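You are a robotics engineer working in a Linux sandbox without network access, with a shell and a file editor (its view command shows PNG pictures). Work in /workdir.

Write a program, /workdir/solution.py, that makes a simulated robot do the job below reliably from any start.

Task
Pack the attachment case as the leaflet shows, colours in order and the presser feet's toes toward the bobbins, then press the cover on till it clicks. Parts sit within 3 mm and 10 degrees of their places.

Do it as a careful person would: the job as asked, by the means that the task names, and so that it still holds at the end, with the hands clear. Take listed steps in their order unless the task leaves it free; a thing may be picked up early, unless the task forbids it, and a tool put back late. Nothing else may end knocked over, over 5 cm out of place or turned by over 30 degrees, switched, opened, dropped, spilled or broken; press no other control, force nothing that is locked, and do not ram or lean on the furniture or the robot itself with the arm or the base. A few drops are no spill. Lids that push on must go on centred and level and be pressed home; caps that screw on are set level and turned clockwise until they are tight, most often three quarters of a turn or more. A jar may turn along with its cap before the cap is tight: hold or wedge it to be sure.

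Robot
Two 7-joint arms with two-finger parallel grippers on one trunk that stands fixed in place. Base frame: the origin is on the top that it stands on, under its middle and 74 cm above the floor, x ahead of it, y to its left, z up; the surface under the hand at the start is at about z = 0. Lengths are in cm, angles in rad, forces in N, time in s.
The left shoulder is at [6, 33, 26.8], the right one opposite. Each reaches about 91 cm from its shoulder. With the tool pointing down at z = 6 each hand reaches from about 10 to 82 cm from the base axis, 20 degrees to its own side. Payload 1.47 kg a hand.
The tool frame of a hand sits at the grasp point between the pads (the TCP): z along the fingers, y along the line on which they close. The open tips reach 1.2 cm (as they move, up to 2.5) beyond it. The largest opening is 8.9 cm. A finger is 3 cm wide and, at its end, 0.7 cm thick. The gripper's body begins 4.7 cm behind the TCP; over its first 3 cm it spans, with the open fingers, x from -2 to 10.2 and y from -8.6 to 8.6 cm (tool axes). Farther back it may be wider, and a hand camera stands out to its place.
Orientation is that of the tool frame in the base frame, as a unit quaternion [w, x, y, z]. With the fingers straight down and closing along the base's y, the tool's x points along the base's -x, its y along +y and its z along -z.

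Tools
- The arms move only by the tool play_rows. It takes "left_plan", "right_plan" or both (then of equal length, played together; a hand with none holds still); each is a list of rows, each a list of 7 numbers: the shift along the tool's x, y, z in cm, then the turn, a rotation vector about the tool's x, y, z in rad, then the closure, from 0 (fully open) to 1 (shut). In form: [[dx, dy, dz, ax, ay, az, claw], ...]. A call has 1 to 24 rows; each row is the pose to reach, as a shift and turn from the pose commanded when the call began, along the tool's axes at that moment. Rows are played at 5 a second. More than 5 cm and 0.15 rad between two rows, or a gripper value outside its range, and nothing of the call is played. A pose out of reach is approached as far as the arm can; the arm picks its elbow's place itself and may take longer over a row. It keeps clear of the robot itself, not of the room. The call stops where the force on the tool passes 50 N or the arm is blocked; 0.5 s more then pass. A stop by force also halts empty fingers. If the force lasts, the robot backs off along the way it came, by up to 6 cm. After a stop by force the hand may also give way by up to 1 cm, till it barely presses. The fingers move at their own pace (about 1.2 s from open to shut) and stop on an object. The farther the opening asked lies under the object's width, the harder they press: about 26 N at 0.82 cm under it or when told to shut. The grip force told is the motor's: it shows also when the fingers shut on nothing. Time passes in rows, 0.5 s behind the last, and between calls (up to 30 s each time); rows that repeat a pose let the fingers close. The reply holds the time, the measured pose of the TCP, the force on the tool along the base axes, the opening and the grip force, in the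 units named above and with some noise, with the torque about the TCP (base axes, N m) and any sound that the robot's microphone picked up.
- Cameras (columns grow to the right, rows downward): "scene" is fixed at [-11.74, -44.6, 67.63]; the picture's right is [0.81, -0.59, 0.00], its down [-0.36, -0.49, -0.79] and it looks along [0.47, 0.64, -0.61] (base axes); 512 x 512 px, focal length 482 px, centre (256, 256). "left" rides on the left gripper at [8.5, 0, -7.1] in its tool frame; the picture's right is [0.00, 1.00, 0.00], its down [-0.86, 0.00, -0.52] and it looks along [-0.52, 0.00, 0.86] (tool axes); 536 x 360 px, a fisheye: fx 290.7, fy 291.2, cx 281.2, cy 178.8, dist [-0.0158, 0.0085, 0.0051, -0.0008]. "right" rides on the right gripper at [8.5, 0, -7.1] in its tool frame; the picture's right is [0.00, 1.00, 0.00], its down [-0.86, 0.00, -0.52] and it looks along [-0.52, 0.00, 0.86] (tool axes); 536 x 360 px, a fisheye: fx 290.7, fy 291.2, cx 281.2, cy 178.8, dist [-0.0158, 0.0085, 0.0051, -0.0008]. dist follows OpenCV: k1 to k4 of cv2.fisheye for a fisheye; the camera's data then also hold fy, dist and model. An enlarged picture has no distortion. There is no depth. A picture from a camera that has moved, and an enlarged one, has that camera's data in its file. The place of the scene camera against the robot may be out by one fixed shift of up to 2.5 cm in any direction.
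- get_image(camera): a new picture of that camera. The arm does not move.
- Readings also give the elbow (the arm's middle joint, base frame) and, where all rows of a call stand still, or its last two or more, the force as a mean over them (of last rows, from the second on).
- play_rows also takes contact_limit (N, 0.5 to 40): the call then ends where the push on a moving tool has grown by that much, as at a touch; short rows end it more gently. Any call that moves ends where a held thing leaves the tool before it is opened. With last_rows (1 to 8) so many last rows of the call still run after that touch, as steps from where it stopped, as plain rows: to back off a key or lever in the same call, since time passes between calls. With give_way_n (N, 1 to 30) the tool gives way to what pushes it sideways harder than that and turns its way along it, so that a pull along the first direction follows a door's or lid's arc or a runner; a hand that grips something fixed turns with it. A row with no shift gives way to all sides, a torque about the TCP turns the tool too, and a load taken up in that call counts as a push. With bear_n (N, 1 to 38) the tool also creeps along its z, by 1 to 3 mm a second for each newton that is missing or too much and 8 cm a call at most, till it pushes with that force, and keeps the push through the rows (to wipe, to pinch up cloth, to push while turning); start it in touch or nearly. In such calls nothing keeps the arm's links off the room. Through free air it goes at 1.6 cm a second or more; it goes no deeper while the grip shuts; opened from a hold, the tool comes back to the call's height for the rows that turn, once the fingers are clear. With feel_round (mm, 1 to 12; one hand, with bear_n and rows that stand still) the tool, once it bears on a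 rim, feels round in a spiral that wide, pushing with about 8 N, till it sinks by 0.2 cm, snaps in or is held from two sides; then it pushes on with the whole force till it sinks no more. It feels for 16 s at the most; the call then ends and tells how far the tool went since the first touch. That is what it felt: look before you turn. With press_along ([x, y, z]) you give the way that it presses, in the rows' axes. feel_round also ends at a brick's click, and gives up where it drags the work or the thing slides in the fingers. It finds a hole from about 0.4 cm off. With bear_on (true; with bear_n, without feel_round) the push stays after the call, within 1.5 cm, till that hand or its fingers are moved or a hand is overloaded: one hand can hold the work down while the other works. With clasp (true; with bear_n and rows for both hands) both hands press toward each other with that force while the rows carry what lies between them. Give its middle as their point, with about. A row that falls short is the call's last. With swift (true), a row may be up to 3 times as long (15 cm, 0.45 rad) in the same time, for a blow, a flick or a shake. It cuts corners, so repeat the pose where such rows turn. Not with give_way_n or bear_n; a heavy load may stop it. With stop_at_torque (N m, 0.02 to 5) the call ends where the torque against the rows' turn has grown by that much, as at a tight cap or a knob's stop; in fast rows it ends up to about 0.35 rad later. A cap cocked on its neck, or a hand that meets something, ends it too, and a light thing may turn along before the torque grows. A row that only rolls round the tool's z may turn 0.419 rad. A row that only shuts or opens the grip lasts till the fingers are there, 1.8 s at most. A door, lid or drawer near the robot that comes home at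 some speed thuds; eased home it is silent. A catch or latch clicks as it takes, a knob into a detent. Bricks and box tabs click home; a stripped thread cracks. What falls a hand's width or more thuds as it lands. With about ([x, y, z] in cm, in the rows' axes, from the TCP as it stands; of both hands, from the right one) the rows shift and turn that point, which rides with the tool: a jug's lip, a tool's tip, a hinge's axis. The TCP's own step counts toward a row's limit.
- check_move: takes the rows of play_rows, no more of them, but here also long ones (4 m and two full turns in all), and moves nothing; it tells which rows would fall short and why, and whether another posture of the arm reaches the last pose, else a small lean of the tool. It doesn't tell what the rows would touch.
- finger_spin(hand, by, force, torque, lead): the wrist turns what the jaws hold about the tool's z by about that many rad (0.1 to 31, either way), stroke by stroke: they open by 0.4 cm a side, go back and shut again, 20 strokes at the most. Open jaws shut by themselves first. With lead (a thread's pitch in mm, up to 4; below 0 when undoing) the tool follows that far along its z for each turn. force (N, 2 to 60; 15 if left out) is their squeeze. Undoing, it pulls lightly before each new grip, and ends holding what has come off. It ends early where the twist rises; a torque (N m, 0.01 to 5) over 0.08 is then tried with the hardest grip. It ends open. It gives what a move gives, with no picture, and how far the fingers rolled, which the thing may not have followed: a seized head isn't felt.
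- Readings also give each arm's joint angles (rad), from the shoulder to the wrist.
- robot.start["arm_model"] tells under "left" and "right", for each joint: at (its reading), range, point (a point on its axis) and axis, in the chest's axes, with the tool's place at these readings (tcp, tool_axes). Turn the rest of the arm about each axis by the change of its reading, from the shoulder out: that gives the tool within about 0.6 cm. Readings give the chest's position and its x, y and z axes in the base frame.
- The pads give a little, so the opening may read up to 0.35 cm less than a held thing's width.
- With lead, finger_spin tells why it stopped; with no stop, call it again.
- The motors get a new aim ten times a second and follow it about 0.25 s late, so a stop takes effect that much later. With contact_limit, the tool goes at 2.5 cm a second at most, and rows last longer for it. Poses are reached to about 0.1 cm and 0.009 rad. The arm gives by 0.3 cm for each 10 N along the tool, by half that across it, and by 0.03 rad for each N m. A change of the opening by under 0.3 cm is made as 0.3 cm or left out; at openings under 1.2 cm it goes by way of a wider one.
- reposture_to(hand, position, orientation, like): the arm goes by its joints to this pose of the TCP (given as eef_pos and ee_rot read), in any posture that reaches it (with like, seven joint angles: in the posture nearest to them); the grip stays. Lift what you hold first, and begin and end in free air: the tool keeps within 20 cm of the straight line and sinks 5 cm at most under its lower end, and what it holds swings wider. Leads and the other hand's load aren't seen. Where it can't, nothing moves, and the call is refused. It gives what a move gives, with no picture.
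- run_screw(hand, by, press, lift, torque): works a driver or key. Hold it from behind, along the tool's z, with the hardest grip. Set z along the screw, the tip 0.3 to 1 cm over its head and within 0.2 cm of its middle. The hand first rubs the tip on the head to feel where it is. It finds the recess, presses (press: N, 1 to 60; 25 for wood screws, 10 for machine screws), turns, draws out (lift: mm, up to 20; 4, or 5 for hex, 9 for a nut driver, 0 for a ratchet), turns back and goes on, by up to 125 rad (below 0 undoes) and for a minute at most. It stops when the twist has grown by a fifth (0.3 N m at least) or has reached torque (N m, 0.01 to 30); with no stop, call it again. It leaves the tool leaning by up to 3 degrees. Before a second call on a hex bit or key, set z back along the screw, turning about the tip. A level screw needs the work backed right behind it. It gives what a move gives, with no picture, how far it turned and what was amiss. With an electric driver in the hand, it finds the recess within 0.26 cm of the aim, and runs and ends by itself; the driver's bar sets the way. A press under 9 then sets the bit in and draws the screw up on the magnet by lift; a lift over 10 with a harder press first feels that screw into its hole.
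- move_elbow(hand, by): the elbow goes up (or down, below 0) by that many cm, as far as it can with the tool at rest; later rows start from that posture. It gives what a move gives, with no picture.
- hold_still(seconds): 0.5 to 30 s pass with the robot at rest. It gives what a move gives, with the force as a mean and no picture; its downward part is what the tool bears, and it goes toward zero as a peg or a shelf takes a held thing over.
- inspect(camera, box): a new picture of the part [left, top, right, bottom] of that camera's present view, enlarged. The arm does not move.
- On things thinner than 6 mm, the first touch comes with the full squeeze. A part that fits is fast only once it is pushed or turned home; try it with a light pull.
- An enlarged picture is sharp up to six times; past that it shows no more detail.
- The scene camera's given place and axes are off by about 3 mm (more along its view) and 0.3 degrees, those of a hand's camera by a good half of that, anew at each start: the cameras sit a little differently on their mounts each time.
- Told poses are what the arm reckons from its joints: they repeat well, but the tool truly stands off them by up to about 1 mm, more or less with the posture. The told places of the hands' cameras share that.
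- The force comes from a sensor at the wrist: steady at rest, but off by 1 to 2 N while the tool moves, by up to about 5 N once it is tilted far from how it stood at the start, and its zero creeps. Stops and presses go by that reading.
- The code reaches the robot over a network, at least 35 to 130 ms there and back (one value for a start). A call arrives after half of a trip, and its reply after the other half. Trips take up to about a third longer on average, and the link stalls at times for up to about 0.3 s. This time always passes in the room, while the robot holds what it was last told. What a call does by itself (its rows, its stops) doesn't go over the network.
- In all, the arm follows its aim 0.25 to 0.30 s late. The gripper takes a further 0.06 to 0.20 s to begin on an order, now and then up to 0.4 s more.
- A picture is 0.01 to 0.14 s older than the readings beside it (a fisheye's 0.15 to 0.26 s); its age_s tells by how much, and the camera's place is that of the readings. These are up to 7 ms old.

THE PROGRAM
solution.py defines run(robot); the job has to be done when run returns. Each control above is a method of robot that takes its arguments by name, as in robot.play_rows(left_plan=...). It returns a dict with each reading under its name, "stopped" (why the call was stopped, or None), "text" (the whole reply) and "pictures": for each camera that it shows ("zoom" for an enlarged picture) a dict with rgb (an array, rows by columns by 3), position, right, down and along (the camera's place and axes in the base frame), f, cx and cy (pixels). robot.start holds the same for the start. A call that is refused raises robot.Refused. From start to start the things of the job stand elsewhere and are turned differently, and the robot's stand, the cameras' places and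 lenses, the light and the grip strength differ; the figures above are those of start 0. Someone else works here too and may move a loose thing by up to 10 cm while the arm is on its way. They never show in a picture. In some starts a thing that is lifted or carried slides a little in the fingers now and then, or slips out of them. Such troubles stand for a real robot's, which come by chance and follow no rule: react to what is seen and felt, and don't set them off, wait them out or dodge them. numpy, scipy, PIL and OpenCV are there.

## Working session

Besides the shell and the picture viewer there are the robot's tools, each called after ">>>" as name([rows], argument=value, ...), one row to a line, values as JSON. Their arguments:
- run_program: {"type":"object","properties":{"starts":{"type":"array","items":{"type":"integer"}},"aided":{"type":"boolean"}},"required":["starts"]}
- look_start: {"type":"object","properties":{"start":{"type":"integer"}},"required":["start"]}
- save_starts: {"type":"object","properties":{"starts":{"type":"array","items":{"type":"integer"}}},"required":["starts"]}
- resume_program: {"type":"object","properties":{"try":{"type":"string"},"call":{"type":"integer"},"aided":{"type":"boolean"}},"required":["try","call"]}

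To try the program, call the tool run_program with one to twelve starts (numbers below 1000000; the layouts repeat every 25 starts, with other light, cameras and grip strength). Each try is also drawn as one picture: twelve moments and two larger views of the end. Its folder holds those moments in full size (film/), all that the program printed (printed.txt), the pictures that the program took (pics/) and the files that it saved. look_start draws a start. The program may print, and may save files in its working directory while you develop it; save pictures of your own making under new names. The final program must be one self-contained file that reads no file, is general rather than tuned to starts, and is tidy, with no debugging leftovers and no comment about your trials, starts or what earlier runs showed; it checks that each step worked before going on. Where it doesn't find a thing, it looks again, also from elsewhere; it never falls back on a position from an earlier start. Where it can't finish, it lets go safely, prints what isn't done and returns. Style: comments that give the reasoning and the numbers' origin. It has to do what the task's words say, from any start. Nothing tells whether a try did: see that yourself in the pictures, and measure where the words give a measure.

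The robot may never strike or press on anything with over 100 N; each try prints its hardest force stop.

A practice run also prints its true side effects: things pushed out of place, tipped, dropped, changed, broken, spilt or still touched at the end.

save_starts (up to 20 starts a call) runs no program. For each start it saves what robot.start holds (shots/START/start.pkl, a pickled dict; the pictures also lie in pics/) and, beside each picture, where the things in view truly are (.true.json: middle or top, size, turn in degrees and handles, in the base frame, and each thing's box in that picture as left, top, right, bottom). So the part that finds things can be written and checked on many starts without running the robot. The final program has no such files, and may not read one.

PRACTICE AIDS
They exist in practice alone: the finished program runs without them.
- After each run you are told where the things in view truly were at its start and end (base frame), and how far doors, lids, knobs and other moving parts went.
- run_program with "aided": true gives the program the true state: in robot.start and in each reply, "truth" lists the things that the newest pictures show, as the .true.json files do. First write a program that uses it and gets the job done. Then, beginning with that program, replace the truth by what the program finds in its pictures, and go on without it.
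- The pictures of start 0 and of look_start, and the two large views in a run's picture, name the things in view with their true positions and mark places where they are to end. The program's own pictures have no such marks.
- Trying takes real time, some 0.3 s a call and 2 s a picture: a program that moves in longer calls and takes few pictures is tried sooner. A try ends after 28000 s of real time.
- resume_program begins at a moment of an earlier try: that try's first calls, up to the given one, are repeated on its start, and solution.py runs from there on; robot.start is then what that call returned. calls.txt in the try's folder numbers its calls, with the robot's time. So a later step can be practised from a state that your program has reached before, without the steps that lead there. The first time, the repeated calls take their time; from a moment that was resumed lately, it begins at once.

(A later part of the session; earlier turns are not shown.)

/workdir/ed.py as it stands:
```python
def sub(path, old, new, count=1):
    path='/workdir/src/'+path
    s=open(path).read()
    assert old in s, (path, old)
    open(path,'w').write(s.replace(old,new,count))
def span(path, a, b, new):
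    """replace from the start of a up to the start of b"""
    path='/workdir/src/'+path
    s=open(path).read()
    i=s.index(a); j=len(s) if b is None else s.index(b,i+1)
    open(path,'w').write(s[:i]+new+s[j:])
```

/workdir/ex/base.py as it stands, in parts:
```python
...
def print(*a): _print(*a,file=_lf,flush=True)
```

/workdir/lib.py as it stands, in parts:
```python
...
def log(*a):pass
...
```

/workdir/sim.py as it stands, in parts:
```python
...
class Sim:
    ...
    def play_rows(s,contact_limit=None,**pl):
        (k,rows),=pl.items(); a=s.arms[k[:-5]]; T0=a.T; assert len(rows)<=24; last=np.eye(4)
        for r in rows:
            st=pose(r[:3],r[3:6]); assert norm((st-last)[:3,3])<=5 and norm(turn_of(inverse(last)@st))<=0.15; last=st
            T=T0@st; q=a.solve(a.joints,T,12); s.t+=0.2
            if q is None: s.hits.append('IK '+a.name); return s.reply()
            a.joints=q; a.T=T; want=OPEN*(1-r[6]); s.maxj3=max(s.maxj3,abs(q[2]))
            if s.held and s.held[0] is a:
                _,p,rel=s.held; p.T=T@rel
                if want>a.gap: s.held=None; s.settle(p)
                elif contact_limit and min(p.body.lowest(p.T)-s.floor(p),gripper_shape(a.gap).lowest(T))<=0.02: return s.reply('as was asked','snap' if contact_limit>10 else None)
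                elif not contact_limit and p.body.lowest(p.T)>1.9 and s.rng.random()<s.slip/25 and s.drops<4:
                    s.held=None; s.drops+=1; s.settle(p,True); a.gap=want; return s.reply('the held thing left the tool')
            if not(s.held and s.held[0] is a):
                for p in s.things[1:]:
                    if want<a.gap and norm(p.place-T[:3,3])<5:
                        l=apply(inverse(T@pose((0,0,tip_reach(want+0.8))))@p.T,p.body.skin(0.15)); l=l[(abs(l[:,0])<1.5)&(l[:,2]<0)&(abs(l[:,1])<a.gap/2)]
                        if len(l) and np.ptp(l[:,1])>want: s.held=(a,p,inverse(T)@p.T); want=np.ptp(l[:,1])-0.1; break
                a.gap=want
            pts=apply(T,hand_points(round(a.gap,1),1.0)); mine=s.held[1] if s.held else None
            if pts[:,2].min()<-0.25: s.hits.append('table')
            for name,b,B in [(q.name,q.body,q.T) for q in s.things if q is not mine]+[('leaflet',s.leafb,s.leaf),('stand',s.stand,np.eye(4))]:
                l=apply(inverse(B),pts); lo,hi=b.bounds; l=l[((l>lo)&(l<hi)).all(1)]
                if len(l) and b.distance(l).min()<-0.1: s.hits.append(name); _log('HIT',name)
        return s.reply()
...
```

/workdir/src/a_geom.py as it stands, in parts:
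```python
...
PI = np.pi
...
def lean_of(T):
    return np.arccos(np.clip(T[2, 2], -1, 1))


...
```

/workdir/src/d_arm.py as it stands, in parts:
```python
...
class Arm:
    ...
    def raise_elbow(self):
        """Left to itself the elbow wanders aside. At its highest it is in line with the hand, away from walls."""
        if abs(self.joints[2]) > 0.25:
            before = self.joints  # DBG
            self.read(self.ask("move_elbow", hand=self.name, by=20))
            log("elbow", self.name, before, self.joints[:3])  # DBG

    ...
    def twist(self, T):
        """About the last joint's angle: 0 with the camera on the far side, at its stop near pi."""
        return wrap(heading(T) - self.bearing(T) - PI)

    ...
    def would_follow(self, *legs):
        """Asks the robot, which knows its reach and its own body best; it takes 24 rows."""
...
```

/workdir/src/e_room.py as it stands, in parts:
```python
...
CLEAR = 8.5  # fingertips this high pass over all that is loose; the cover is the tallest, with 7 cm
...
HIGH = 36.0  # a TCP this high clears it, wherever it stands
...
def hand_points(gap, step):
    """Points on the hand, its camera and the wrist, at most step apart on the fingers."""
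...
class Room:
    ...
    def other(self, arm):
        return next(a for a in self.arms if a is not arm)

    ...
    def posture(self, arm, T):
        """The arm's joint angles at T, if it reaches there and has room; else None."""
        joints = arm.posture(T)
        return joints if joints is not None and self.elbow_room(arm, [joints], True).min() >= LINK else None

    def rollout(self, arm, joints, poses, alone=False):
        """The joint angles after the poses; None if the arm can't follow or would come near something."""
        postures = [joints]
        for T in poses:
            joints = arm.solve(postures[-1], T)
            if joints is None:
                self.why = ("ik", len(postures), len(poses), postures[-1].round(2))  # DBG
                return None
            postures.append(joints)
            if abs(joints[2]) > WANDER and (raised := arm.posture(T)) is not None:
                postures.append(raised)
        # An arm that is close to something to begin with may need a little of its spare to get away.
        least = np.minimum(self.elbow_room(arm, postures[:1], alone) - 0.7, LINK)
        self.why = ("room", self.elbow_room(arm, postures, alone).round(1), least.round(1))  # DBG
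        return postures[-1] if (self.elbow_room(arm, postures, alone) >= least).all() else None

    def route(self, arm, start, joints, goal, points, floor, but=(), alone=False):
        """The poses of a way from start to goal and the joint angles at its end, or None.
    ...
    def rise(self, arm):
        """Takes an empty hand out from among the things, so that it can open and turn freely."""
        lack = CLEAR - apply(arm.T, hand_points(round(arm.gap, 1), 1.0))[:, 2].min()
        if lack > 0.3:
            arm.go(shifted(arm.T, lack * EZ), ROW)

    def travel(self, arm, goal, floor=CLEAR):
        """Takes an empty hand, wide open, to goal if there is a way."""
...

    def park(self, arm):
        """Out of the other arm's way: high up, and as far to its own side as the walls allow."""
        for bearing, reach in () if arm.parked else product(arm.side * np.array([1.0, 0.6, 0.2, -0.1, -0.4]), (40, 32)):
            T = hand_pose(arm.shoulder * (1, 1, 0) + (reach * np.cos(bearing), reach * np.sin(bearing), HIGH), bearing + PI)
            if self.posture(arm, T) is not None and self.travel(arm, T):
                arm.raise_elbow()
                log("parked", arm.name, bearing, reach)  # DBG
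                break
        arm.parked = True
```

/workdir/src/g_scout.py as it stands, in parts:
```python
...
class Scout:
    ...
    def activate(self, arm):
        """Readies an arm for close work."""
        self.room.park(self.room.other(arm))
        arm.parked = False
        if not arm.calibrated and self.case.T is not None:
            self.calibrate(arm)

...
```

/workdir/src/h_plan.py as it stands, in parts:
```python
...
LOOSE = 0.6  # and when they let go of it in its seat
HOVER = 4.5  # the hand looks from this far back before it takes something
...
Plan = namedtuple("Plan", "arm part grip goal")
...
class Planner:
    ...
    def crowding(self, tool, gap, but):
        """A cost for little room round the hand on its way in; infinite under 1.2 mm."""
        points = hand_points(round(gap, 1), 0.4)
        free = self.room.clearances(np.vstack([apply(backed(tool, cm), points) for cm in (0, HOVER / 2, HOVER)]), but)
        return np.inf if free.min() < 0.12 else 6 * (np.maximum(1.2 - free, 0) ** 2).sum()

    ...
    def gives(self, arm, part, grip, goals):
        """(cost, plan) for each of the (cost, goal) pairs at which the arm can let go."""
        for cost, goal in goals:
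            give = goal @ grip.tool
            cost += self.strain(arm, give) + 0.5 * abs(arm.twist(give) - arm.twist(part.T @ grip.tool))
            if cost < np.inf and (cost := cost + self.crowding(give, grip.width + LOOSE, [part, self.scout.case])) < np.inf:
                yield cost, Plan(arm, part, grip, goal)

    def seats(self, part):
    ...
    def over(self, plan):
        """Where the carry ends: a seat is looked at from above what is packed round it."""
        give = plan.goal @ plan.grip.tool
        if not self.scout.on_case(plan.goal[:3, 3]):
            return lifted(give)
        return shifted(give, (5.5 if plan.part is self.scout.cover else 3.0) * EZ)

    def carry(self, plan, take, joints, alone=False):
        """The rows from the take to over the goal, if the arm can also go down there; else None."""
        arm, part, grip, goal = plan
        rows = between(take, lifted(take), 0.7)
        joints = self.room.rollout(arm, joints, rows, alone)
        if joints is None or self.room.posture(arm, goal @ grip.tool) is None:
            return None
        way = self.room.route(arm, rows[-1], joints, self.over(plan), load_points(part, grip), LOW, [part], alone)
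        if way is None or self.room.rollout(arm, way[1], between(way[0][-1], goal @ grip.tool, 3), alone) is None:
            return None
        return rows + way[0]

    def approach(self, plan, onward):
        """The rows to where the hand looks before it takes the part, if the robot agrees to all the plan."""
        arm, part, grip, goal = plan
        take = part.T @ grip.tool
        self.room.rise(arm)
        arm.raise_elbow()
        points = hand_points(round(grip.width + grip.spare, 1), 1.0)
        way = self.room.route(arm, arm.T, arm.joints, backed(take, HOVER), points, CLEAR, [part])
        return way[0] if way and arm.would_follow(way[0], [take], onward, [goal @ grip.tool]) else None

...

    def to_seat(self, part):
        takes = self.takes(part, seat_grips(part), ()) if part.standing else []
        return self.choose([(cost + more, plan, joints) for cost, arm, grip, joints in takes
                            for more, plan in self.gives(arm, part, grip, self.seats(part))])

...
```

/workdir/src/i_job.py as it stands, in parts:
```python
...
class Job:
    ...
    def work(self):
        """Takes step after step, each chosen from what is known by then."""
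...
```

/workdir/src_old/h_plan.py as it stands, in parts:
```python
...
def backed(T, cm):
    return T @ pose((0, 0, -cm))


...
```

View /workdir/shots/21/pics/000_scene.png

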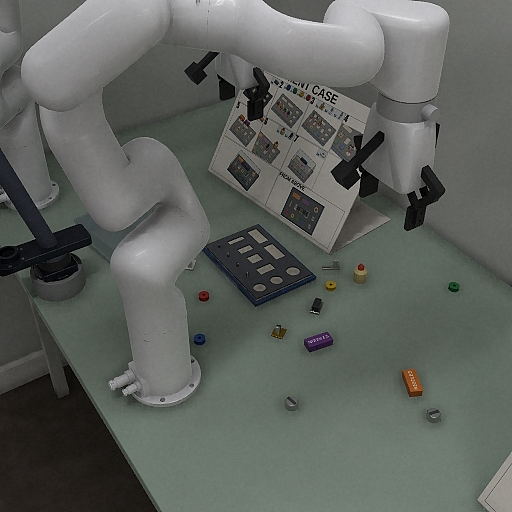

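```bash
cd /workdir && python - <<'EOF'
from ed import *
span('e_room.py','    def park(self',None,'''    def park(self, arm):
        """Out of the other arm's way, as far to its own side as the walls allow."""
        # A hand that is high up makes the elbow lean back; by a near wall it has to stay low.
        places = product(arm.side * np.array([1.0, 0.6, 0.2, -0.1, -0.4]), ((40, HIGH), (38, 14), (30, 14)))
        for bearing, (reach, z) in () if arm.parked else places:
            T = arm.over(arm.shoulder * (1, 1, 0) + (reach * np.cos(bearing), reach * np.sin(bearing), z), 0, 0)
            if self.posture(arm, T) is not None and self.travel(arm, T):
                arm.raise_elbow()
                log("parked", arm.name, bearing, reach, z)  # DBG
                break
        arm.parked = True
''')
span('h_plan.py','    def approach(self','    def to_seat','''    def approach(self, plan, joints):
        """The rows to where the hand looks before it takes the part, if all the plan holds and the robot agrees."""
        arm, part, grip, goal = plan
        # The other arm is sent aside only for a plan that could work.
        if not self.room.other(arm).parked and not self.carry(plan, part.T @ grip.tool, joints, alone=True):
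            return None
        self.scout.activate(arm)
        take, points = part.T @ grip.tool, hand_points(round(grip.width + grip.spare, 1), 1.0)
        onward = self.carry(plan, take, joints)
        if onward is None:
            return None
        self.room.rise(arm)
        arm.raise_elbow()
        way = self.room.route(arm, arm.T, arm.joints, backed(take, HOVER), points, CLEAR, [part])
        return way[0] if way and arm.would_follow(way[0], [take], onward, [goal @ grip.tool]) else None

    def choose(self, options):
        """The best of the (cost, plan, joint angles) that holds up, with the rows to its start; or None."""
        failed = []
        for cost, plan, joints in sorted(options, key=first):
            # What failed twice with an arm and a grip is likely their fault.
            if len(failed) < 20 and sum(arm is plan.arm and grip is plan.grip for arm, grip in failed) < 2:
                way = self.approach(plan, joints)
                log("option", plan.arm.name, plan.part.name, "cost %.1f" % cost, "w %.2f" % plan.grip.width, plan.grip.spare, "lean %.2f put %.2f" % (PI - lean_of(plan.part.T @ plan.grip.tool), plan.grip.put), "twists %.2f %.2f" % (plan.arm.twist(plan.part.T @ plan.grip.tool), plan.arm.twist(plan.goal @ plan.grip.tool)), "goal", plan.goal[:3, 3].round(1), way and len(way))  # DBG
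                if way:
                    return plan, way
                failed.append((plan.arm, plan.grip))
        return None

''')
sub('h_plan.py','''            if cost < np.inf and (cost := cost + self.crowding(give, grip.width + LOOSE, [part, self.scout.case])) < np.inf:
                yield cost, Plan(arm, part, grip, goal)
''','''            if cost < np.inf and self.room.posture(arm, give) is not None:
                cost += self.crowding(give, grip.width + LOOSE, [part, self.scout.case])
                if cost < np.inf:
                    yield cost, Plan(arm, part, grip, goal)
''')
sub('h_plan.py','if joints is None or self.room.posture(arm, goal @ grip.tool) is None:','if joints is None:')
EOF
(timeout -s INT 500 python sim.py 0.15 1 21 23 3 0 1 2 4 5 6 7 8 9 > v/s1.txt 2>&1 & timeout -s INT 500 python sim.py 0.15 1 $(seq 10 20) 22 24 > v/s2.txt 2>&1; wait); cat v/s1.txt v/s2.txt | cut -c1-160
```

```text
21 1 ok t 383 cpu 20 steps 28 max 7 drops 2 puts 6 failopt 0 parks 3 j3 0.7 top 7.1 mis 2 
23 1 ok t 366 cpu 25 steps 25 max 5 drops 2 puts 4 failopt 8 parks 4 j3 0.7 top 7.1 mis 2 
3 1 ok t 499 cpu 39 steps 35 max 7 drops 3 puts 9 failopt 6 parks 6 j3 0.9 top 10.4 mis 3 {'seam guide'}
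0 1 ok t 280 cpu 9 steps 17 max 3 drops 1 puts 0 failopt 0 parks 4 j3 0.8 top 7.2 mis 1 
1 1 ok t 331 cpu 12 steps 24 max 8 drops 3 puts 1 failopt 0 parks 5 j3 0.8 top 9.7 mis 3 
2 1 ok t 274 cpu 8 steps 20 max 5 drops 2 puts 0 failopt 0 parks 2 j3 0.6 top 9.7 mis 2 
4 1 BAD ['cover', 'gliding foot', 'hemming foot', 'bobbin case', 'bobbin case', 'orange needle pack', 'purple needle pack', 'oil bottle', 'seam guide'] t 191 cp
5 1 ok t 362 cpu 19 steps 25 max 7 drops 2 puts 3 failopt 0 parks 3 j3 0.7 top 7.0 mis 2 {'seam guide'}
6 1 ok t 341 cpu 26 steps 22 max 6 drops 1 puts 4 failopt 8 parks 4 j3 0.7 top 7.1 mis 1 
7 1 ok t 369 cpu 28 steps 26 max 7 drops 2 puts 4 failopt 4 parks 5 j3 1.0 top 9.7 mis 2 {'stand'}
8 1 ok t 353 cpu 15 steps 25 max 7 drops 2 puts 3 failopt 0 parks 5 j3 0.8 top 9.7 mis 2 
9 1 ok t 354 cpu 15 steps 23 max 5 drops 2 puts 2 failopt 0 parks 6 j3 0.8 top 7.4 mis 2 
10 1 ok t 314 cpu 15 steps 18 max 3 drops 1 puts 1 failopt 0 parks 6 j3 0.9 top 7.0 mis 1 
11 1 ok t 269 cpu 10 steps 18 max 3 drops 1 puts 1 failopt 0 parks 2 j3 0.8 top 7.0 mis 1 
12 1 ok t 334 cpu 13 steps 22 max 7 drops 1 puts 3 failopt 0 parks 3 j3 0.6 top 7.0 mis 1 
13 1 ok t 346 cpu 13 steps 24 max 7 drops 2 puts 2 failopt 0 parks 5 j3 1.0 top 9.7 mis 2 
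14 1 ok t 409 cpu 24 steps 28 max 7 drops 2 puts 5 failopt 2 parks 3 j3 0.7 top 7.3 mis 2 {'stand'}
15 1 ok t 371 cpu 17 steps 25 max 7 drops 2 puts 3 failopt 0 parks 4 j3 1.0 top 7.2 mis 2 
16 1 ok t 318 cpu 14 steps 23 max 5 drops 2 puts 2 failopt 0 parks 3 j3 2.3 top 9.7 mis 2 
17 1 ok t 266 cpu 10 steps 18 max 3 drops 1 puts 1 failopt 0 parks 2 j3 0.9 top 7.0 mis 1 
18 1 ok t 308 cpu 12 steps 21 max 5 drops 2 puts 1 failopt 2 parks 4 j3 0.6 top 9.7 mis 2 
19 1 ok t 410 cpu 23 steps 27 max 7 drops 2 puts 5 failopt 2 parks 5 j3 0.7 top 7.1 mis 2 
20 1 ok t 331 cpu 12 steps 21 max 7 drops 1 puts 2 failopt 0 parks 4 j3 0.6 top 7.2 mis 1 
22 1 ok t 318 cpu 10 steps 17 max 3 drops 1 puts 0 failopt 0 parks 8 j3 0.9 top 7.0 mis 1 
24 1 ok t 337 cpu 23 steps 24 max 7 drops 1 puts 5 failopt 0 parks 3 j3 0.6 top 7.3 mis 1 
```

```bash
cd /workdir && tail -12 v/sim_4_1.txt | cut -c1-160; for n in 3 7 14; do echo --$n; grep -v "elbow\|rollout" v/sim_${n}_1.txt | uniq | grep -B4 -A2 -m1 HIT  | cut -c1-160; done; grep -v "elbow\|rollout" v/sim_20_1.txt | grep -A26 SIMDROP | grep -v "gripped\|carry\|slipped" | cut -c1-150; grep "elbow" v/sim_16_1.txt | awk '{ if ($0 ~ / -?2\.[0-9]+ +[0-9]\.[0-9]+ +-?[0-9]/) print}' | head -3
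```

```text
MISHAP in recovery seam guide the arm fell short of its goal
== seam guide [56.2 -4.4  0.8]
seam guide: the arm fell short of its goal
MISHAP seam guide the arm fell short of its goal
seam guide: the arm fell short of its goal
MISHAP in recovery seam guide the arm fell short of its goal
== seam guide [56.2 -4.4  0.8]
seam guide: the arm fell short of its goal
MISHAP seam guide the arm fell short of its goal
seam guide: the arm fell short of its goal
MISHAP in recovery seam guide the arm fell short of its goal
left arm: the arm fell short of its goal
--3
carry 19 top 5.6
SIMDROP seam guide [ 25.98  -43.434   1.501] lean 1.94 floor 0
right STOP the held thing left the tool HEARD None at [ 25.91 -43.46   5.68] gap 0.4 F [0. 0. 0.]
DROP seam guide [ 26.44  -43.923   3.203] 0.4
HIT seam guide
seam guide: it slipped out of the fingers
MISHAP seam guide it slipped out of the fingers
--7
DROP zip foot [26.3   22.301  4.511] 0.1999999999999995
zip foot: it slipped out of the fingers
MISHAP zip foot it slipped out of the fingers
== zip foot False
HIT stand
study views 2
== zip foot [20.67 21.95  0.6 ]
--14
DROP zip foot [11.8   18.797  3.77 ] 0.20000000000000148
zip foot: it slipped out of the fingers
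MISHAP zip foot it slipped out of the fingers
== zip foot False
HIT stand
study views 2
== zip foot [ 6.17 18.45  0.6 ]
SIMDROP gliding foot [42.397  0.118  0.648] lean 2.26 floor 0
left STOP the held thing left the tool HEARD None at [47.07  0.85  5.57] gap 0.1999999999999995 F [0. 0. 0.]
DROP gliding foot [48.025  0.464  3.344] 0.1999999999999995
== gliding foot False
study views 2
== gliding foot [42.4   0.12  0.65]
option left gliding foot cost 9.7 w 1.60 1.4 lean 0.50 put 0.95 twists -2.31 -1.04 goal [41.2 -0.1  1.1] 15
set down [0.046 0.227 0.016] lean 0.81 fall 0.02
== gliding foot False
study views 2
== gliding foot [41.05 -0.77  1.5 ]
option left gliding foot cost 2.8 w 0.80 1.4 lean 0.50 put 0.95 twists -0.97 -1.03 goal [41.  -0.9  0.2] 8
set down [0.046 0.227 0.016] lean 0.12 fall 0.02
== gliding foot False
study views 2
== gliding foot [41.05 -0.77  1.2 ]
option left gliding foot cost 1.9 w 1.00 1.4 lean 0.00 put 0.00 twists 0.56 -1.27 goal [35.8 22.6  1.2] 15
probe gliding foot short -0.02 side [0. 0.] [0. 0. 0.]
== hemming foot [ 53.6 -24.2   1.2]
elbow right [ 1.556  0.236 -0.367  2.362  0.536  0.069 -0.424] [1.118 0.211 0.   ]
elbow right [ 0.599  0.408 -0.295  2.027  0.741  0.912 -2.169] [0.328 0.391 0.   ]
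elbow right [-0.297 -0.087  0.516  2.641  0.078  0.578 -0.012] [ 0.209 -0.076  0.   ]
```

```bash
cd /workdir && grep -m1 -B12 "MISHAP.*short" v/sim_4_1.txt | cut -c1-180;  grep "elbow" v/sim_16_1.txt | python -c "
import sys,re
for l in sys.stdin:
    v=[float(x) for x in re.findall(r'-?\d+\.\d*',l)]
    if abs(v[2])>1.1: print(l.strip())"
```

```text
gripped 0.9000000000000007 [ 0. -0.  0.] [0. 0. 0.]
carry 26 top 2.6
probe zip foot short -0.02 side [-0.  0.] [0. 0. 0.]
== gliding foot [43.7 24.9  1.2]
elbow left [ 0.689 -0.615 -0.52   2.895 -0.395  0.837 -1.048] [ 0.229 -0.548  0.   ]
option left gliding foot cost 2.1 w 1.00 1.4 lean 0.45 put 0.45 twists -0.32 -0.02 goal [28.5 -1.   0. ] 12
elbow left [ 0.951 -0.217 -0.659  2.892  1.059 -0.037 -1.298] [ 0.32  -0.154  0.   ]
gripped 0.9 [-0.  0.  0.] [0. 0. 0.]
carry 16 top 2.6
set down [-0.023  0.035 -0.106] lean 0.00 fall -0.11
== gliding foot [28.48 -0.97  1.2 ]
gliding foot: the arm fell short of its goal
MISHAP gliding foot the arm fell short of its goal
elbow right [ 2.858 -0.638 -2.335  2.983 -0.658 -0.714 -0.712] [ 0.951 -0.044  0.   ]
```

```bash
cd /workdir && sed -i "s/if q is None: s.hits.append('IK '+a.name); return s.reply()/if q is None: s.hits.append('IK '+a.name); _log('IKFAIL',a.joints,(T-a.T)[:3,3]); return s.reply()/" sim.py && timeout -s INT 100 python sim.py 0.15 1 4 | cut -c1-50; grep -m2 -B1 IKFAIL v/sim_4_1.txt;  grep  -B8 -A3 "2.858" v/sim_16_1.txt | cut -c1-160
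```

```text
4 1 BAD ['cover', 'gliding foot', 'hemming foot', 
== gliding foot [28.48 -0.97  1.2 ]
IKFAIL [ 0.647  0.059  0.371  2.462  2.955 -0.178 -2.939] [0.   0.   2.18]
--
MISHAP gliding foot the arm fell short of its goal
IKFAIL [ 0.647  0.059  0.371  2.462  2.955 -0.178 -2.939] [0.   0.   2.18]
DROP blue bobbin [25.94   6.     3.672] 1.3000000000000003
blue bobbin: it slipped out of the fingers
MISHAP blue bobbin it slipped out of the fingers
== blue bobbin False
study views 2
== blue bobbin [20.31  5.65  1.04]
option right blue bobbin cost 7.2 w 2.09 1.4 lean 0.90 put -0.50 twists 0.45 -0.00 goal [21.5 -1.4  0.7] 17
elbow right [ 0.143 -0.208  0.805  2.805 -1.085 -0.257  1.002] [ 1.418 -0.132  0.   ]
elbow right [ 2.858 -0.638 -2.335  2.983 -0.658 -0.714 -0.712] [ 0.951 -0.044  0.   ]
gripped 1.9853483666020533 [-0.  0.  0.] [0. 0. 0.]
carry 18 top 2.9
set down [ 0.021  0.043 -0.112] lean 0.17 fall 0.42
```

```bash
cd /workdir && ls && wc -l src/*.py && cat src/a_geom.py src/b_view.py
```

```text
build.py
dev.py
ed.py
ex
kin_test.py
lib.py
m_case.py
m_case2.py
m_parts.py
m_parts2.py
maps.py
meas.py
meas2.py
mont.py
pics
runs
shots
sim.py
solution.py
src
src_old
start0
t_blob.py
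t_cal.py
t_cal2.py
t_cls.py
t_fall.py
t_fing.py
t_hand.py
t_held.py
t_leaf.py
t_odd.py
t_off.py
t_tumble.py
tmp.py
v
   263 src/a_geom.py
   166 src/b_view.py
   210 src/c_things.py
   211 src/d_arm.py
   261 src/e_room.py
   263 src/f_find.py
   305 src/g_scout.py
   240 src/h_plan.py
   277 src/i_job.py
    13 src/z_debug.py
  2209 total
from collections import namedtuple
from functools import cached_property, lru_cache
from itertools import islice, product

import cv2
import numpy as np
from scipy.ndimage import gaussian_filter1d, maximum_filter1d
from scipy.optimize import least_squares
from scipy.spatial import ConvexHull
from scipy.spatial.transform import Rotation

PI = np.pi
EX, EY, EZ = np.eye(3)


# ----------------------------------------------------------------------------
# Poses: 4 x 4 matrices, lengths in cm
# ----------------------------------------------------------------------------

def pose(position=(0, 0, 0), turn=(0, 0, 0)):
    """A pose from a position and a rotation vector."""
    T = np.eye(4)
    T[:3, :3] = cv2.Rodrigues(np.asarray(turn, float))[0]
    T[:3, 3] = position
    return T


def upright(x, y, z, yaw=0.0):
    return pose((x, y, z), (0, 0, yaw))


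def inverse(T):
    inv = np.eye(4)
    inv[:3, :3] = T[:3, :3].T
    inv[:3, 3] = -T[:3, :3].T @ T[:3, 3]
    return inv


def apply(T, points):
    return np.asarray(points, float) @ T[:3, :3].T + T[:3, 3]


def turn_of(T):
    return Rotation.from_matrix(T[:3, :3]).as_rotvec()


def yaw_of(T):
    return np.arctan2(T[1, 0] - T[0, 1], T[0, 0] + T[1, 1])


def lean_of(T):
    return np.arccos(np.clip(T[2, 2], -1, 1))


def shifted(T, by):
    """The same pose moved along the base axes."""
    return pose(by) @ T


def turned(T, point, turn):
    """The same pose turned about a point, by a rotation vector in the base axes."""
    return pose(point, turn) @ pose(-point) @ T


def between(a, b, cm, rad=0.13):
    """Even steps from pose a (left out) to pose b; play_rows takes 0.15 rad a row at most."""
    shift, turn = b[:3, 3] - a[:3, 3], turn_of(inverse(a) @ b)
    n = int(max(norm(shift) / cm, norm(turn) / rad)) + 1
    return [shifted(a @ pose(turn=turn * k / n), shift * k / n) for k in range(1, n + 1)]


def wrap(angle):
    return (angle + PI) % (2 * PI) - PI


def norm(v):
    return np.linalg.norm(v, axis=-1)


def unit(v):
    return v / (norm(v)[..., None] + 1e-12)


def first(pair):
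    """The key by which (score, thing) and (cost, thing) pairs are sorted."""
    return pair[0]


# ----------------------------------------------------------------------------
# Shapes: sampled edges for the camera, simple solids for hiding and clearance
# ----------------------------------------------------------------------------

# Weights of an edge as an outline and as a crease. A rounded crease is only a soft
# band with a wandering highlight; an inner corner can never be an outline.
SHARP, SOFT, OUTLINE, INNER = (1, 1), (1, 0.15), (1, 0), (0, 1)


class Shape:
    """A thing's edges and solids in its own frame (origin under its middle).

    Each edge sample holds its point, its direction, the normals of the two
    faces that meet there, the radius it is rounded with, and two weights:
    for when it shows as an outline (one face in view) and as a crease (both).
    """

    def __init__(self, step):
        self.step = step
        self.edges = np.zeros((0, 15))
        self.solids = []

    def _add(self, point, along, face_a, face_b, radius, shows):
        n = len(point)
        columns = [np.broadcast_to(v, (n, 3)) for v in (point, along, face_a, face_b)]
        self.edges = np.vstack([self.edges, np.hstack(columns + [np.tile([radius, *shows], (n, 1))])])

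    def line(self, a, b, face_a, face_b, radius=0.0, shows=SOFT):
        a, b = np.array(a, float), np.array(b, float)
        length = norm(b - a)
        # The ends are left out: corners are blunt and confuse the edge search.
        trim = min(radius + 0.4 * self.step, length / 2) / length
        t = np.linspace(trim, 1 - trim, max(2, round(length / self.step)))
        axis = a + t[:, None] * (b - a) - radius * (np.array(face_a) + face_b)
        self._add(axis, (b - a) / length, face_a, face_b, radius, shows)

    def rim(self, x, y, w, l, z, face, radius=0.0, hole=False, shows=SOFT):
        """The four level edges of a rectangle whose level face looks along face."""
        for out, side, a, b in ((EX, EY, w, l), (EY, EX, l, w)):
            for sign in (-1, 1):
                middle = np.array([x, y, z]) + sign * out * a / 2
                wall = -sign * out if hole else sign * out
                self.line(middle - side * b / 2, middle + side * b / 2, wall, face, radius, shows)

    def posts(self, x, y, w, l, z0, z1, radius=0.0):
        for i in (-1, 1):
            for j in (-1, 1):
                corner = (x + i * w / 2, y + j * l / 2)
                self.line((*corner, z0), (*corner, z1), i * EX, j * EY, radius)

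    def block(self, x, y, w, l, z0, z1, radius=0.0):
        """A box; one that starts above z = 0 stands on another and has no lower rim."""
        self.rim(x, y, w, l, z1, EZ, radius)
        if z0 == 0:
            self.rim(x, y, w, l, z0, -EZ, radius)
        self.posts(x, y, w, l, z0, z1, radius)
        self.box(x, y, w, l, z0, z1)

    def ring(self, x, y, r, z, face_a, face_b, shows=SHARP):
        """A level circle; its faces are given as (outward, upward)."""
        n = max(10, round(2 * PI * r / self.step))
        angle = np.arange(n) * 2 * PI / n
        out = np.stack([np.cos(angle), np.sin(angle), 0 * angle], 1)
        faces = [unit(out * f[0] + EZ * f[1]) for f in (face_a, face_b)]
        self._add(out * r + (x, y, z), np.cross(EZ, out), *faces, 0.0, shows)

    def cone(self, x, y, r0, r1, z0, z1):
        self.solids.append(("cone", x, y, r0, r1, z0, z1))

    def box(self, x, y, w, l, z0, z1):
        self.solids.append(("box", x, y, w / 2, l / 2, z0, z1))

    def lathe(self, *profile):
        """A turned body from (radius, height, weights of that ring), bottom to top."""
        pairs = list(zip(profile, profile[1:]))
        faces = [(0, -1)] + [(b[1] - a[1], a[0] - b[0]) for a, b in pairs] + [(0, 1)]
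        for i, (r, z, shows) in enumerate(profile):
            self.ring(0, 0, r, z, faces[i], faces[i + 1], shows)
        for a, b in pairs:
            self.cone(0, 0, a[0], b[0], a[1], b[1])

    def corners(self):
        """For each solid, points whose convex hull it is."""
        square = np.array([(-1, -1), (-1, 1), (1, 1), (1, -1)])
        circle = np.array([(np.cos(a), np.sin(a)) for a in np.arange(16) * PI / 8])
        for kind, x, y, a, b, z0, z1 in self.solids:
            ends = (square * (a, b),) * 2 if kind == "box" else (circle * a, circle * b)
            yield np.vstack([np.c_[end + (x, y), np.full(len(end), z)] for end, z in zip(ends, (z0, z1))])

    @cached_property
    def hull(self):
        return np.vstack(list(self.corners()))

    @cached_property
    def bounds(self):
        return self.hull.min(0), self.hull.max(0)

    def lowest(self, T):
        return apply(T, self.hull)[:, 2].min()

    def skin(self, step):
        """Points about step apart on the solids' surfaces."""
        points = []
        for kind, x, y, a, b, z0, z1 in self.solids:
            spread = [np.linspace(-1, 1, int(size / step) + 2) for size in (2 * a, 2 * b, z1 - z0)]
            if kind == "box":
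                grid = np.stack(np.meshgrid(*spread), -1).reshape(-1, 3)
                grid = grid[abs(grid).max(1) > 0.999] * (a, b, 1)
            else:
                angle, t = (v.ravel() for v in np.meshgrid(np.arange(0, 2 * PI, step / max(a, b)), spread[2]))
                r = a + (b - a) * (t + 1) / 2
                grid = np.c_[r * np.cos(angle), r * np.sin(angle), t]
            points.append(grid * (1, 1, (z1 - z0) / 2) + (x, y, (z0 + z1) / 2))
        return np.vstack(points)

    def distance(self, points):
        """Distance of points from the solids, below 0 inside."""
        best = np.full(points.shape[:-1], np.inf)
        for kind, x, y, a, b, z0, z1 in self.solids:
            dx, dy, z = points[..., 0] - x, points[..., 1] - y, points[..., 2]
            gaps = [abs(z - (z0 + z1) / 2) - (z1 - z0) / 2]
            if kind == "box":
                gaps += [abs(dx) - a, abs(dy) - b]
            else:
                gaps.append(np.hypot(dx, dy) - a - (b - a) * np.clip((z - z0) / (z1 - z0), 0, 1))
            outside = np.sqrt(sum(np.maximum(g, 0) ** 2 for g in gaps))
            best = np.minimum(best, outside + np.minimum(np.maximum.reduce(gaps), 0))
        return best

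    def outline(self, eye):
        """Points, directions and weights of all edges as seen from eye; hidden ones weigh 0."""
        point, along, face_a, face_b = (self.edges[:, i:i + 3] for i in (0, 3, 6, 9))
        radius, as_outline, as_crease = self.edges[:, 12:].T
        sight = unit(eye - point)
        front_a, front_b = (face_a * sight).sum(1) > 0, (face_b * sight).sum(1) > 0
        crease = front_a & front_b
        # A rounded outline lies where the sight grazes it.
        graze = unit(np.cross(along, sight))
        graze *= np.sign((graze * (face_a + face_b)).sum(1))[:, None]
        point = point + radius[:, None] * np.where(crease[:, None], unit(face_a + face_b), graze)
        weight = crease * as_crease + (front_a ^ front_b) * as_outline
        # The solids have sharp corners, so sight lines start from just outside them.
        start = point + 0.6 * radius[:, None] * (face_a + face_b)
        for flank, way, shows in self._flanks(eye):
            point, start, along = np.vstack([point, flank]), np.vstack([start, flank]), np.vstack([along, way])
            weight = np.append(weight, np.full(len(flank), shows))
        return point, along, weight * ~self.blocks(start, eye, 0.012)

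    def _flanks(self, eye):
        """The two straight outlines of each cone: where the sight is tangent to it."""
        for kind, x, y, r0, r1, z0, z1 in self.solids:
            if kind == "cone":
                t = np.linspace(0.1, 0.9, max(2, round((z1 - z0) / self.step)))[:, None]
                cosine = (r0 + (r1 - r0) * (eye[2] - z0) / (z1 - z0)) / (np.hypot(eye[0] - x, eye[1] - y) + 1e-9)
                for side in (-1, 1):
                    angle = np.arctan2(eye[1] - y, eye[0] - x) + side * np.arccos(np.clip(cosine, -1, 1))
                    out = np.array([np.cos(angle), np.sin(angle), 0])
                    a, b = out * r0 + (x, y, z0), out * r1 + (x, y, z1)
                    yield a + t * (b - a), np.tile(unit(b - a), (len(t), 1)), float(abs(cosine) < 0.9)

    def blocks(self, points, eye, depth):
        """Whether the sight from each point to the eye runs deeper than depth through a solid."""
        ray = eye - points + 1e-9
        hit = np.zeros(len(points), bool)
        for kind, x, y, a, b, z0, z1 in self.solids:
            half = np.array([*((a, b) if kind == "box" else [max(a, b)] * 2), (z1 - z0) / 2]) - depth
            ends = (np.array([-half, half])[:, None] + (x, y, (z0 + z1) / 2) - points) / ray
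            enter, leave = np.maximum(ends.min(0).max(1), 0), np.minimum(ends.max(0).min(1), 1)
            through = enter < leave
            if kind == "cone":
                p = points[:, None] + ray[:, None] * np.linspace(enter, leave, 9).T[..., None]
                radius = a + (b - a) * (p[..., 2] - z0) / (z1 - z0)
                through &= (np.hypot(p[..., 0] - x, p[..., 1] - y) < radius - depth).any(1)
            hit |= through
        return hit


# ----------------------------------------------------------------------------
# Pictures, and fitting a shape's edges to them
# ----------------------------------------------------------------------------

FEW_EDGES = 30  # fewer samples than this, half a bobbin's rim, can fit by chance and count for less


class View:
    """A picture, its camera's pose, and the (shape, pose) pairs known to stand in the way."""

    def __init__(self, picture, camera, screens=()):
        self.data = picture
        self.image = picture["rgb"].astype(np.float32)
        self.smooth = cv2.GaussianBlur(self.image, (0, 0), 1.0)
        self.camera = camera
        self.screens = list(screens)
        self._lines = {}

    @property
    def eye(self):
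        return self.camera[:3, 3]

    def pixels(self, points):
        """Array coordinates (column, row) of points; the told centre counts from a pixel's corner."""
        c = (np.asarray(points, float) - self.eye) @ self.camera[:3, :3]
        if self.data.get("model") == "fisheye":
            r = np.hypot(c[..., 0], c[..., 1]) + 1e-9
            angle = np.minimum(np.arctan2(r, c[..., 2]), 1.5)
            scale = angle * np.polyval([*self.data["dist"][::-1], 1], angle ** 2) / r
        else:
            scale = 1 / np.maximum(c[..., 2], 1e-3)
        focal = (self.data["f"], self.data.get("fy", self.data["f"]))
        return c[..., :2] * scale[..., None] * focal + (self.data["cx"] - 0.5, self.data["cy"] - 0.5)

    def inside(self, uv, border=0):
        rows, columns = self.image.shape[:2]
        return ((uv >= border) & (uv <= (columns - 1 - border, rows - 1 - border))).all(-1)

    def sample(self, uv):
        uv = uv.astype(np.float32)
        return cv2.remap(self.image, uv[..., 0], uv[..., 1], cv2.INTER_LINEAR,
                         borderMode=cv2.BORDER_REPLICATE)

    def scale_at(self, point):
        """Pixels per cm at a point."""
        return self.data["f"] / norm(point - self.eye)

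    def sees(self, points):
        """Which points are in the picture and, with 0.3 mm to spare, behind none of the screens."""
        seen = self.inside(self.pixels(points), 4)
        for shape, T in self.screens:
            back = inverse(T)
            seen &= ~shape.blocks(apply(back, points), apply(back, self.eye), -0.03)
        return seen

    def edges_of(self, shape, T):
        """A posed shape's visible edges: points, pixels, normals in the picture, weights."""
        point, along, weight = shape.outline(apply(inverse(T), self.eye))
        point, along, weight = apply(T, point[weight > 0]), along[weight > 0] @ T[:3, :3].T, weight[weight > 0]
        seen = self.sees(point)
        point, along, uv = point[seen], along[seen], self.pixels(point[seen])
        run = self.pixels(point + 0.01 * along) - uv
        # An edge that is seen end-on is short in the picture, and counts as little.
        length = np.minimum(norm(run) / (0.01 * self.scale_at(point)), 1)
        return point, uv, unit(run)[:, ::-1] * (1, -1), weight[seen] * length

    def nearest_edges(self, uv, normal, reach):
        """Offset (px) along each normal to the likeliest edge, and its strength from 0 to 1."""
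        t = np.arange(-int(2.5 * reach + 4), int(2.5 * reach + 4) + 1)
        lines = uv[:, None] + normal[:, None] * t[:, None]
        along = (normal[:, ::-1] * (-1, 1))[:, None]
        # Three parallel lines, 2 px apart, average the grain out.
        profile = sum(self.sample(lines + k * along) for k in (-2, 0, 2)) / 3
        slope = norm(gaussian_filter1d(profile, 1.0, axis=1, order=1))
        peak = (slope[:, 1:-1] >= slope[:, :-2]) & (slope[:, 1:-1] > slope[:, 2:])
        merit = peak * (edge_strength(slope) * slope ** 0.3)[:, 1:-1] * np.exp(-t[1:-1] ** 2 / (2 * reach ** 2))
        row, i = np.arange(len(uv)), merit.argmax(1) + 1
        left, top, right = slope[row, i - 1], slope[row, i], slope[row, i + 1]
        offset = t[i] + np.clip(0.5 * (left - right) / np.minimum(left - 2 * top + right, -1e-6), -1, 1)
        return offset, edge_strength(top) * (merit.max(1) > 0)

    def line_field(self, blur):
        """Per pixel, the nearby edges' strength times exp(2i * their normal's angle).

        Doubling the angle makes light-to-dark equal dark-to-light (bare metal shows
        both), and lets clutter of all directions cancel.
        """
        blur = round(max(blur, 1.0), 1)
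        if blur not in self._lines:
            gx, gy = (cv2.Sobel(self.smooth, cv2.CV_32F, i, 1 - i, scale=1 / 8) for i in (1, 0))
            doubled = ((gx + 1j * gy) ** 2).sum(2)
            slope = np.sqrt(abs(doubled))
            crest = slope / (cv2.dilate(slope, np.ones((3, 3))) + 1e-6)
            field = doubled / (abs(doubled) + 1e-6) * edge_strength(slope) * crest ** 4
            real, imag = (cv2.GaussianBlur(part.astype(np.float32), (0, 0), blur) for part in (field.real, field.imag))
            self._lines[blur] = (real + 1j * imag) * blur
        return self._lines[blur]


def edge_strength(slope):
    """Grain makes slopes of about 1 grey level a pixel, true edges 4 and more."""
    return slope ** 2 / (slope ** 2 + 3.0 ** 2)


def support(shape, T, view):
    """The share of a posed shape's visible edges that the picture bears out."""
    point, uv, normal, weight = view.edges_of(shape, T)
    if not len(point):
        return 0.0
    # The shapes are true to about 0.15 mm, the edge finder to a pixel.
    slack = np.hypot(1.0, 0.015 * view.scale_at(T[:3, 3]))
    offset, strength = view.nearest_edges(uv, normal, slack)
    return (weight * strength * np.exp(-(offset / slack) ** 2 / 2)).sum() / max(weight.sum(), FEW_EDGES)


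def fit(shape, start, views, spread, reach, frame=None):
    """The pose near start at which the shape's edges lie on those of the pictures.

    spread: how far (cm, rad) it may be off along and about the axes of frame.
    reach: how far (cm) edges are sought at first; this narrows to a pixel or two.
    """
    frame = start if frame is None else frame
    local, axes = inverse(frame) @ start, frame[:3, :3].T
    x, stiffness = np.zeros(6), 1 / np.array(spread, float) ** 2
    for wideness in [*np.linspace(1, 0, 7), 0]:
        T, A, b = frame @ pose(x[:3], x[3:]) @ local, np.diag(stiffness), -stiffness * x
        for view in views:
            point, uv, normal, weight = view.edges_of(shape, T)
            if len(point) < 6:
                continue
            scale = view.scale_at(T[:3, 3])
            last = np.hypot(1.0, 0.012 * scale)
            pixels = last * max(reach * scale / last, 1) ** wideness
            offset, strength = view.nearest_edges(uv, normal, pixels)
            # Neighbouring samples err together, so each counts as no better than the reach.
            weight = weight * strength / (1 + (offset / (0.6 * pixels)) ** 2) / pixels ** 2
            moves = [*axes, *(np.cross(axis, point - apply(frame, x[:3])) for axis in axes)]
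            J = np.stack([((view.pixels(point + 1e-4 * m) - uv) * normal).sum(1) / 1e-4 for m in moves], 1)
            A, b = A + J.T @ (weight[:, None] * J), b + J.T @ (weight * offset)
        x += np.linalg.solve(A, b)
    return frame @ pose(x[:3], x[3:]) @ local


def scan(shape, poses, view, span, step, directions=(EX, EY)):
    """Each pose slid by up to span along the directions to where it suits the picture best.

    Returns (score, pose) pairs, the best first. Over such short slides the
    outline keeps its look, so it is only shifted in the picture.
    """
    field = view.line_field(0.7 * step * view.scale_at(poses[0][:3, 3]))
    steps = np.arange(-round(span / step), round(span / step) + 1) * step
    slides = np.stack(np.meshgrid(*[steps] * len(directions)), -1).reshape(-1, len(directions)) @ directions
    found = []
    for T in poses:
        point, uv, normal, weight = view.edges_of(shape, T)
        if len(point) < 6:
            found.append((0.0, T))
            continue
        middle = point.mean(0)
        at = np.rint(uv + (view.pixels(middle + slides) - view.pixels(middle))[:, None]).astype(int)
        lines = field[np.clip(at[..., 1], 0, field.shape[0] - 1), np.clip(at[..., 0], 0, field.shape[1] - 1)]
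        score = (lines @ (weight * (normal[:, 0] - 1j * normal[:, 1]) ** 2)).real / max(weight.sum(), FEW_EDGES)
        found.append((score.max(), shifted(T, slides[score.argmax()])))
    return sorted(found, key=first, reverse=True)
```

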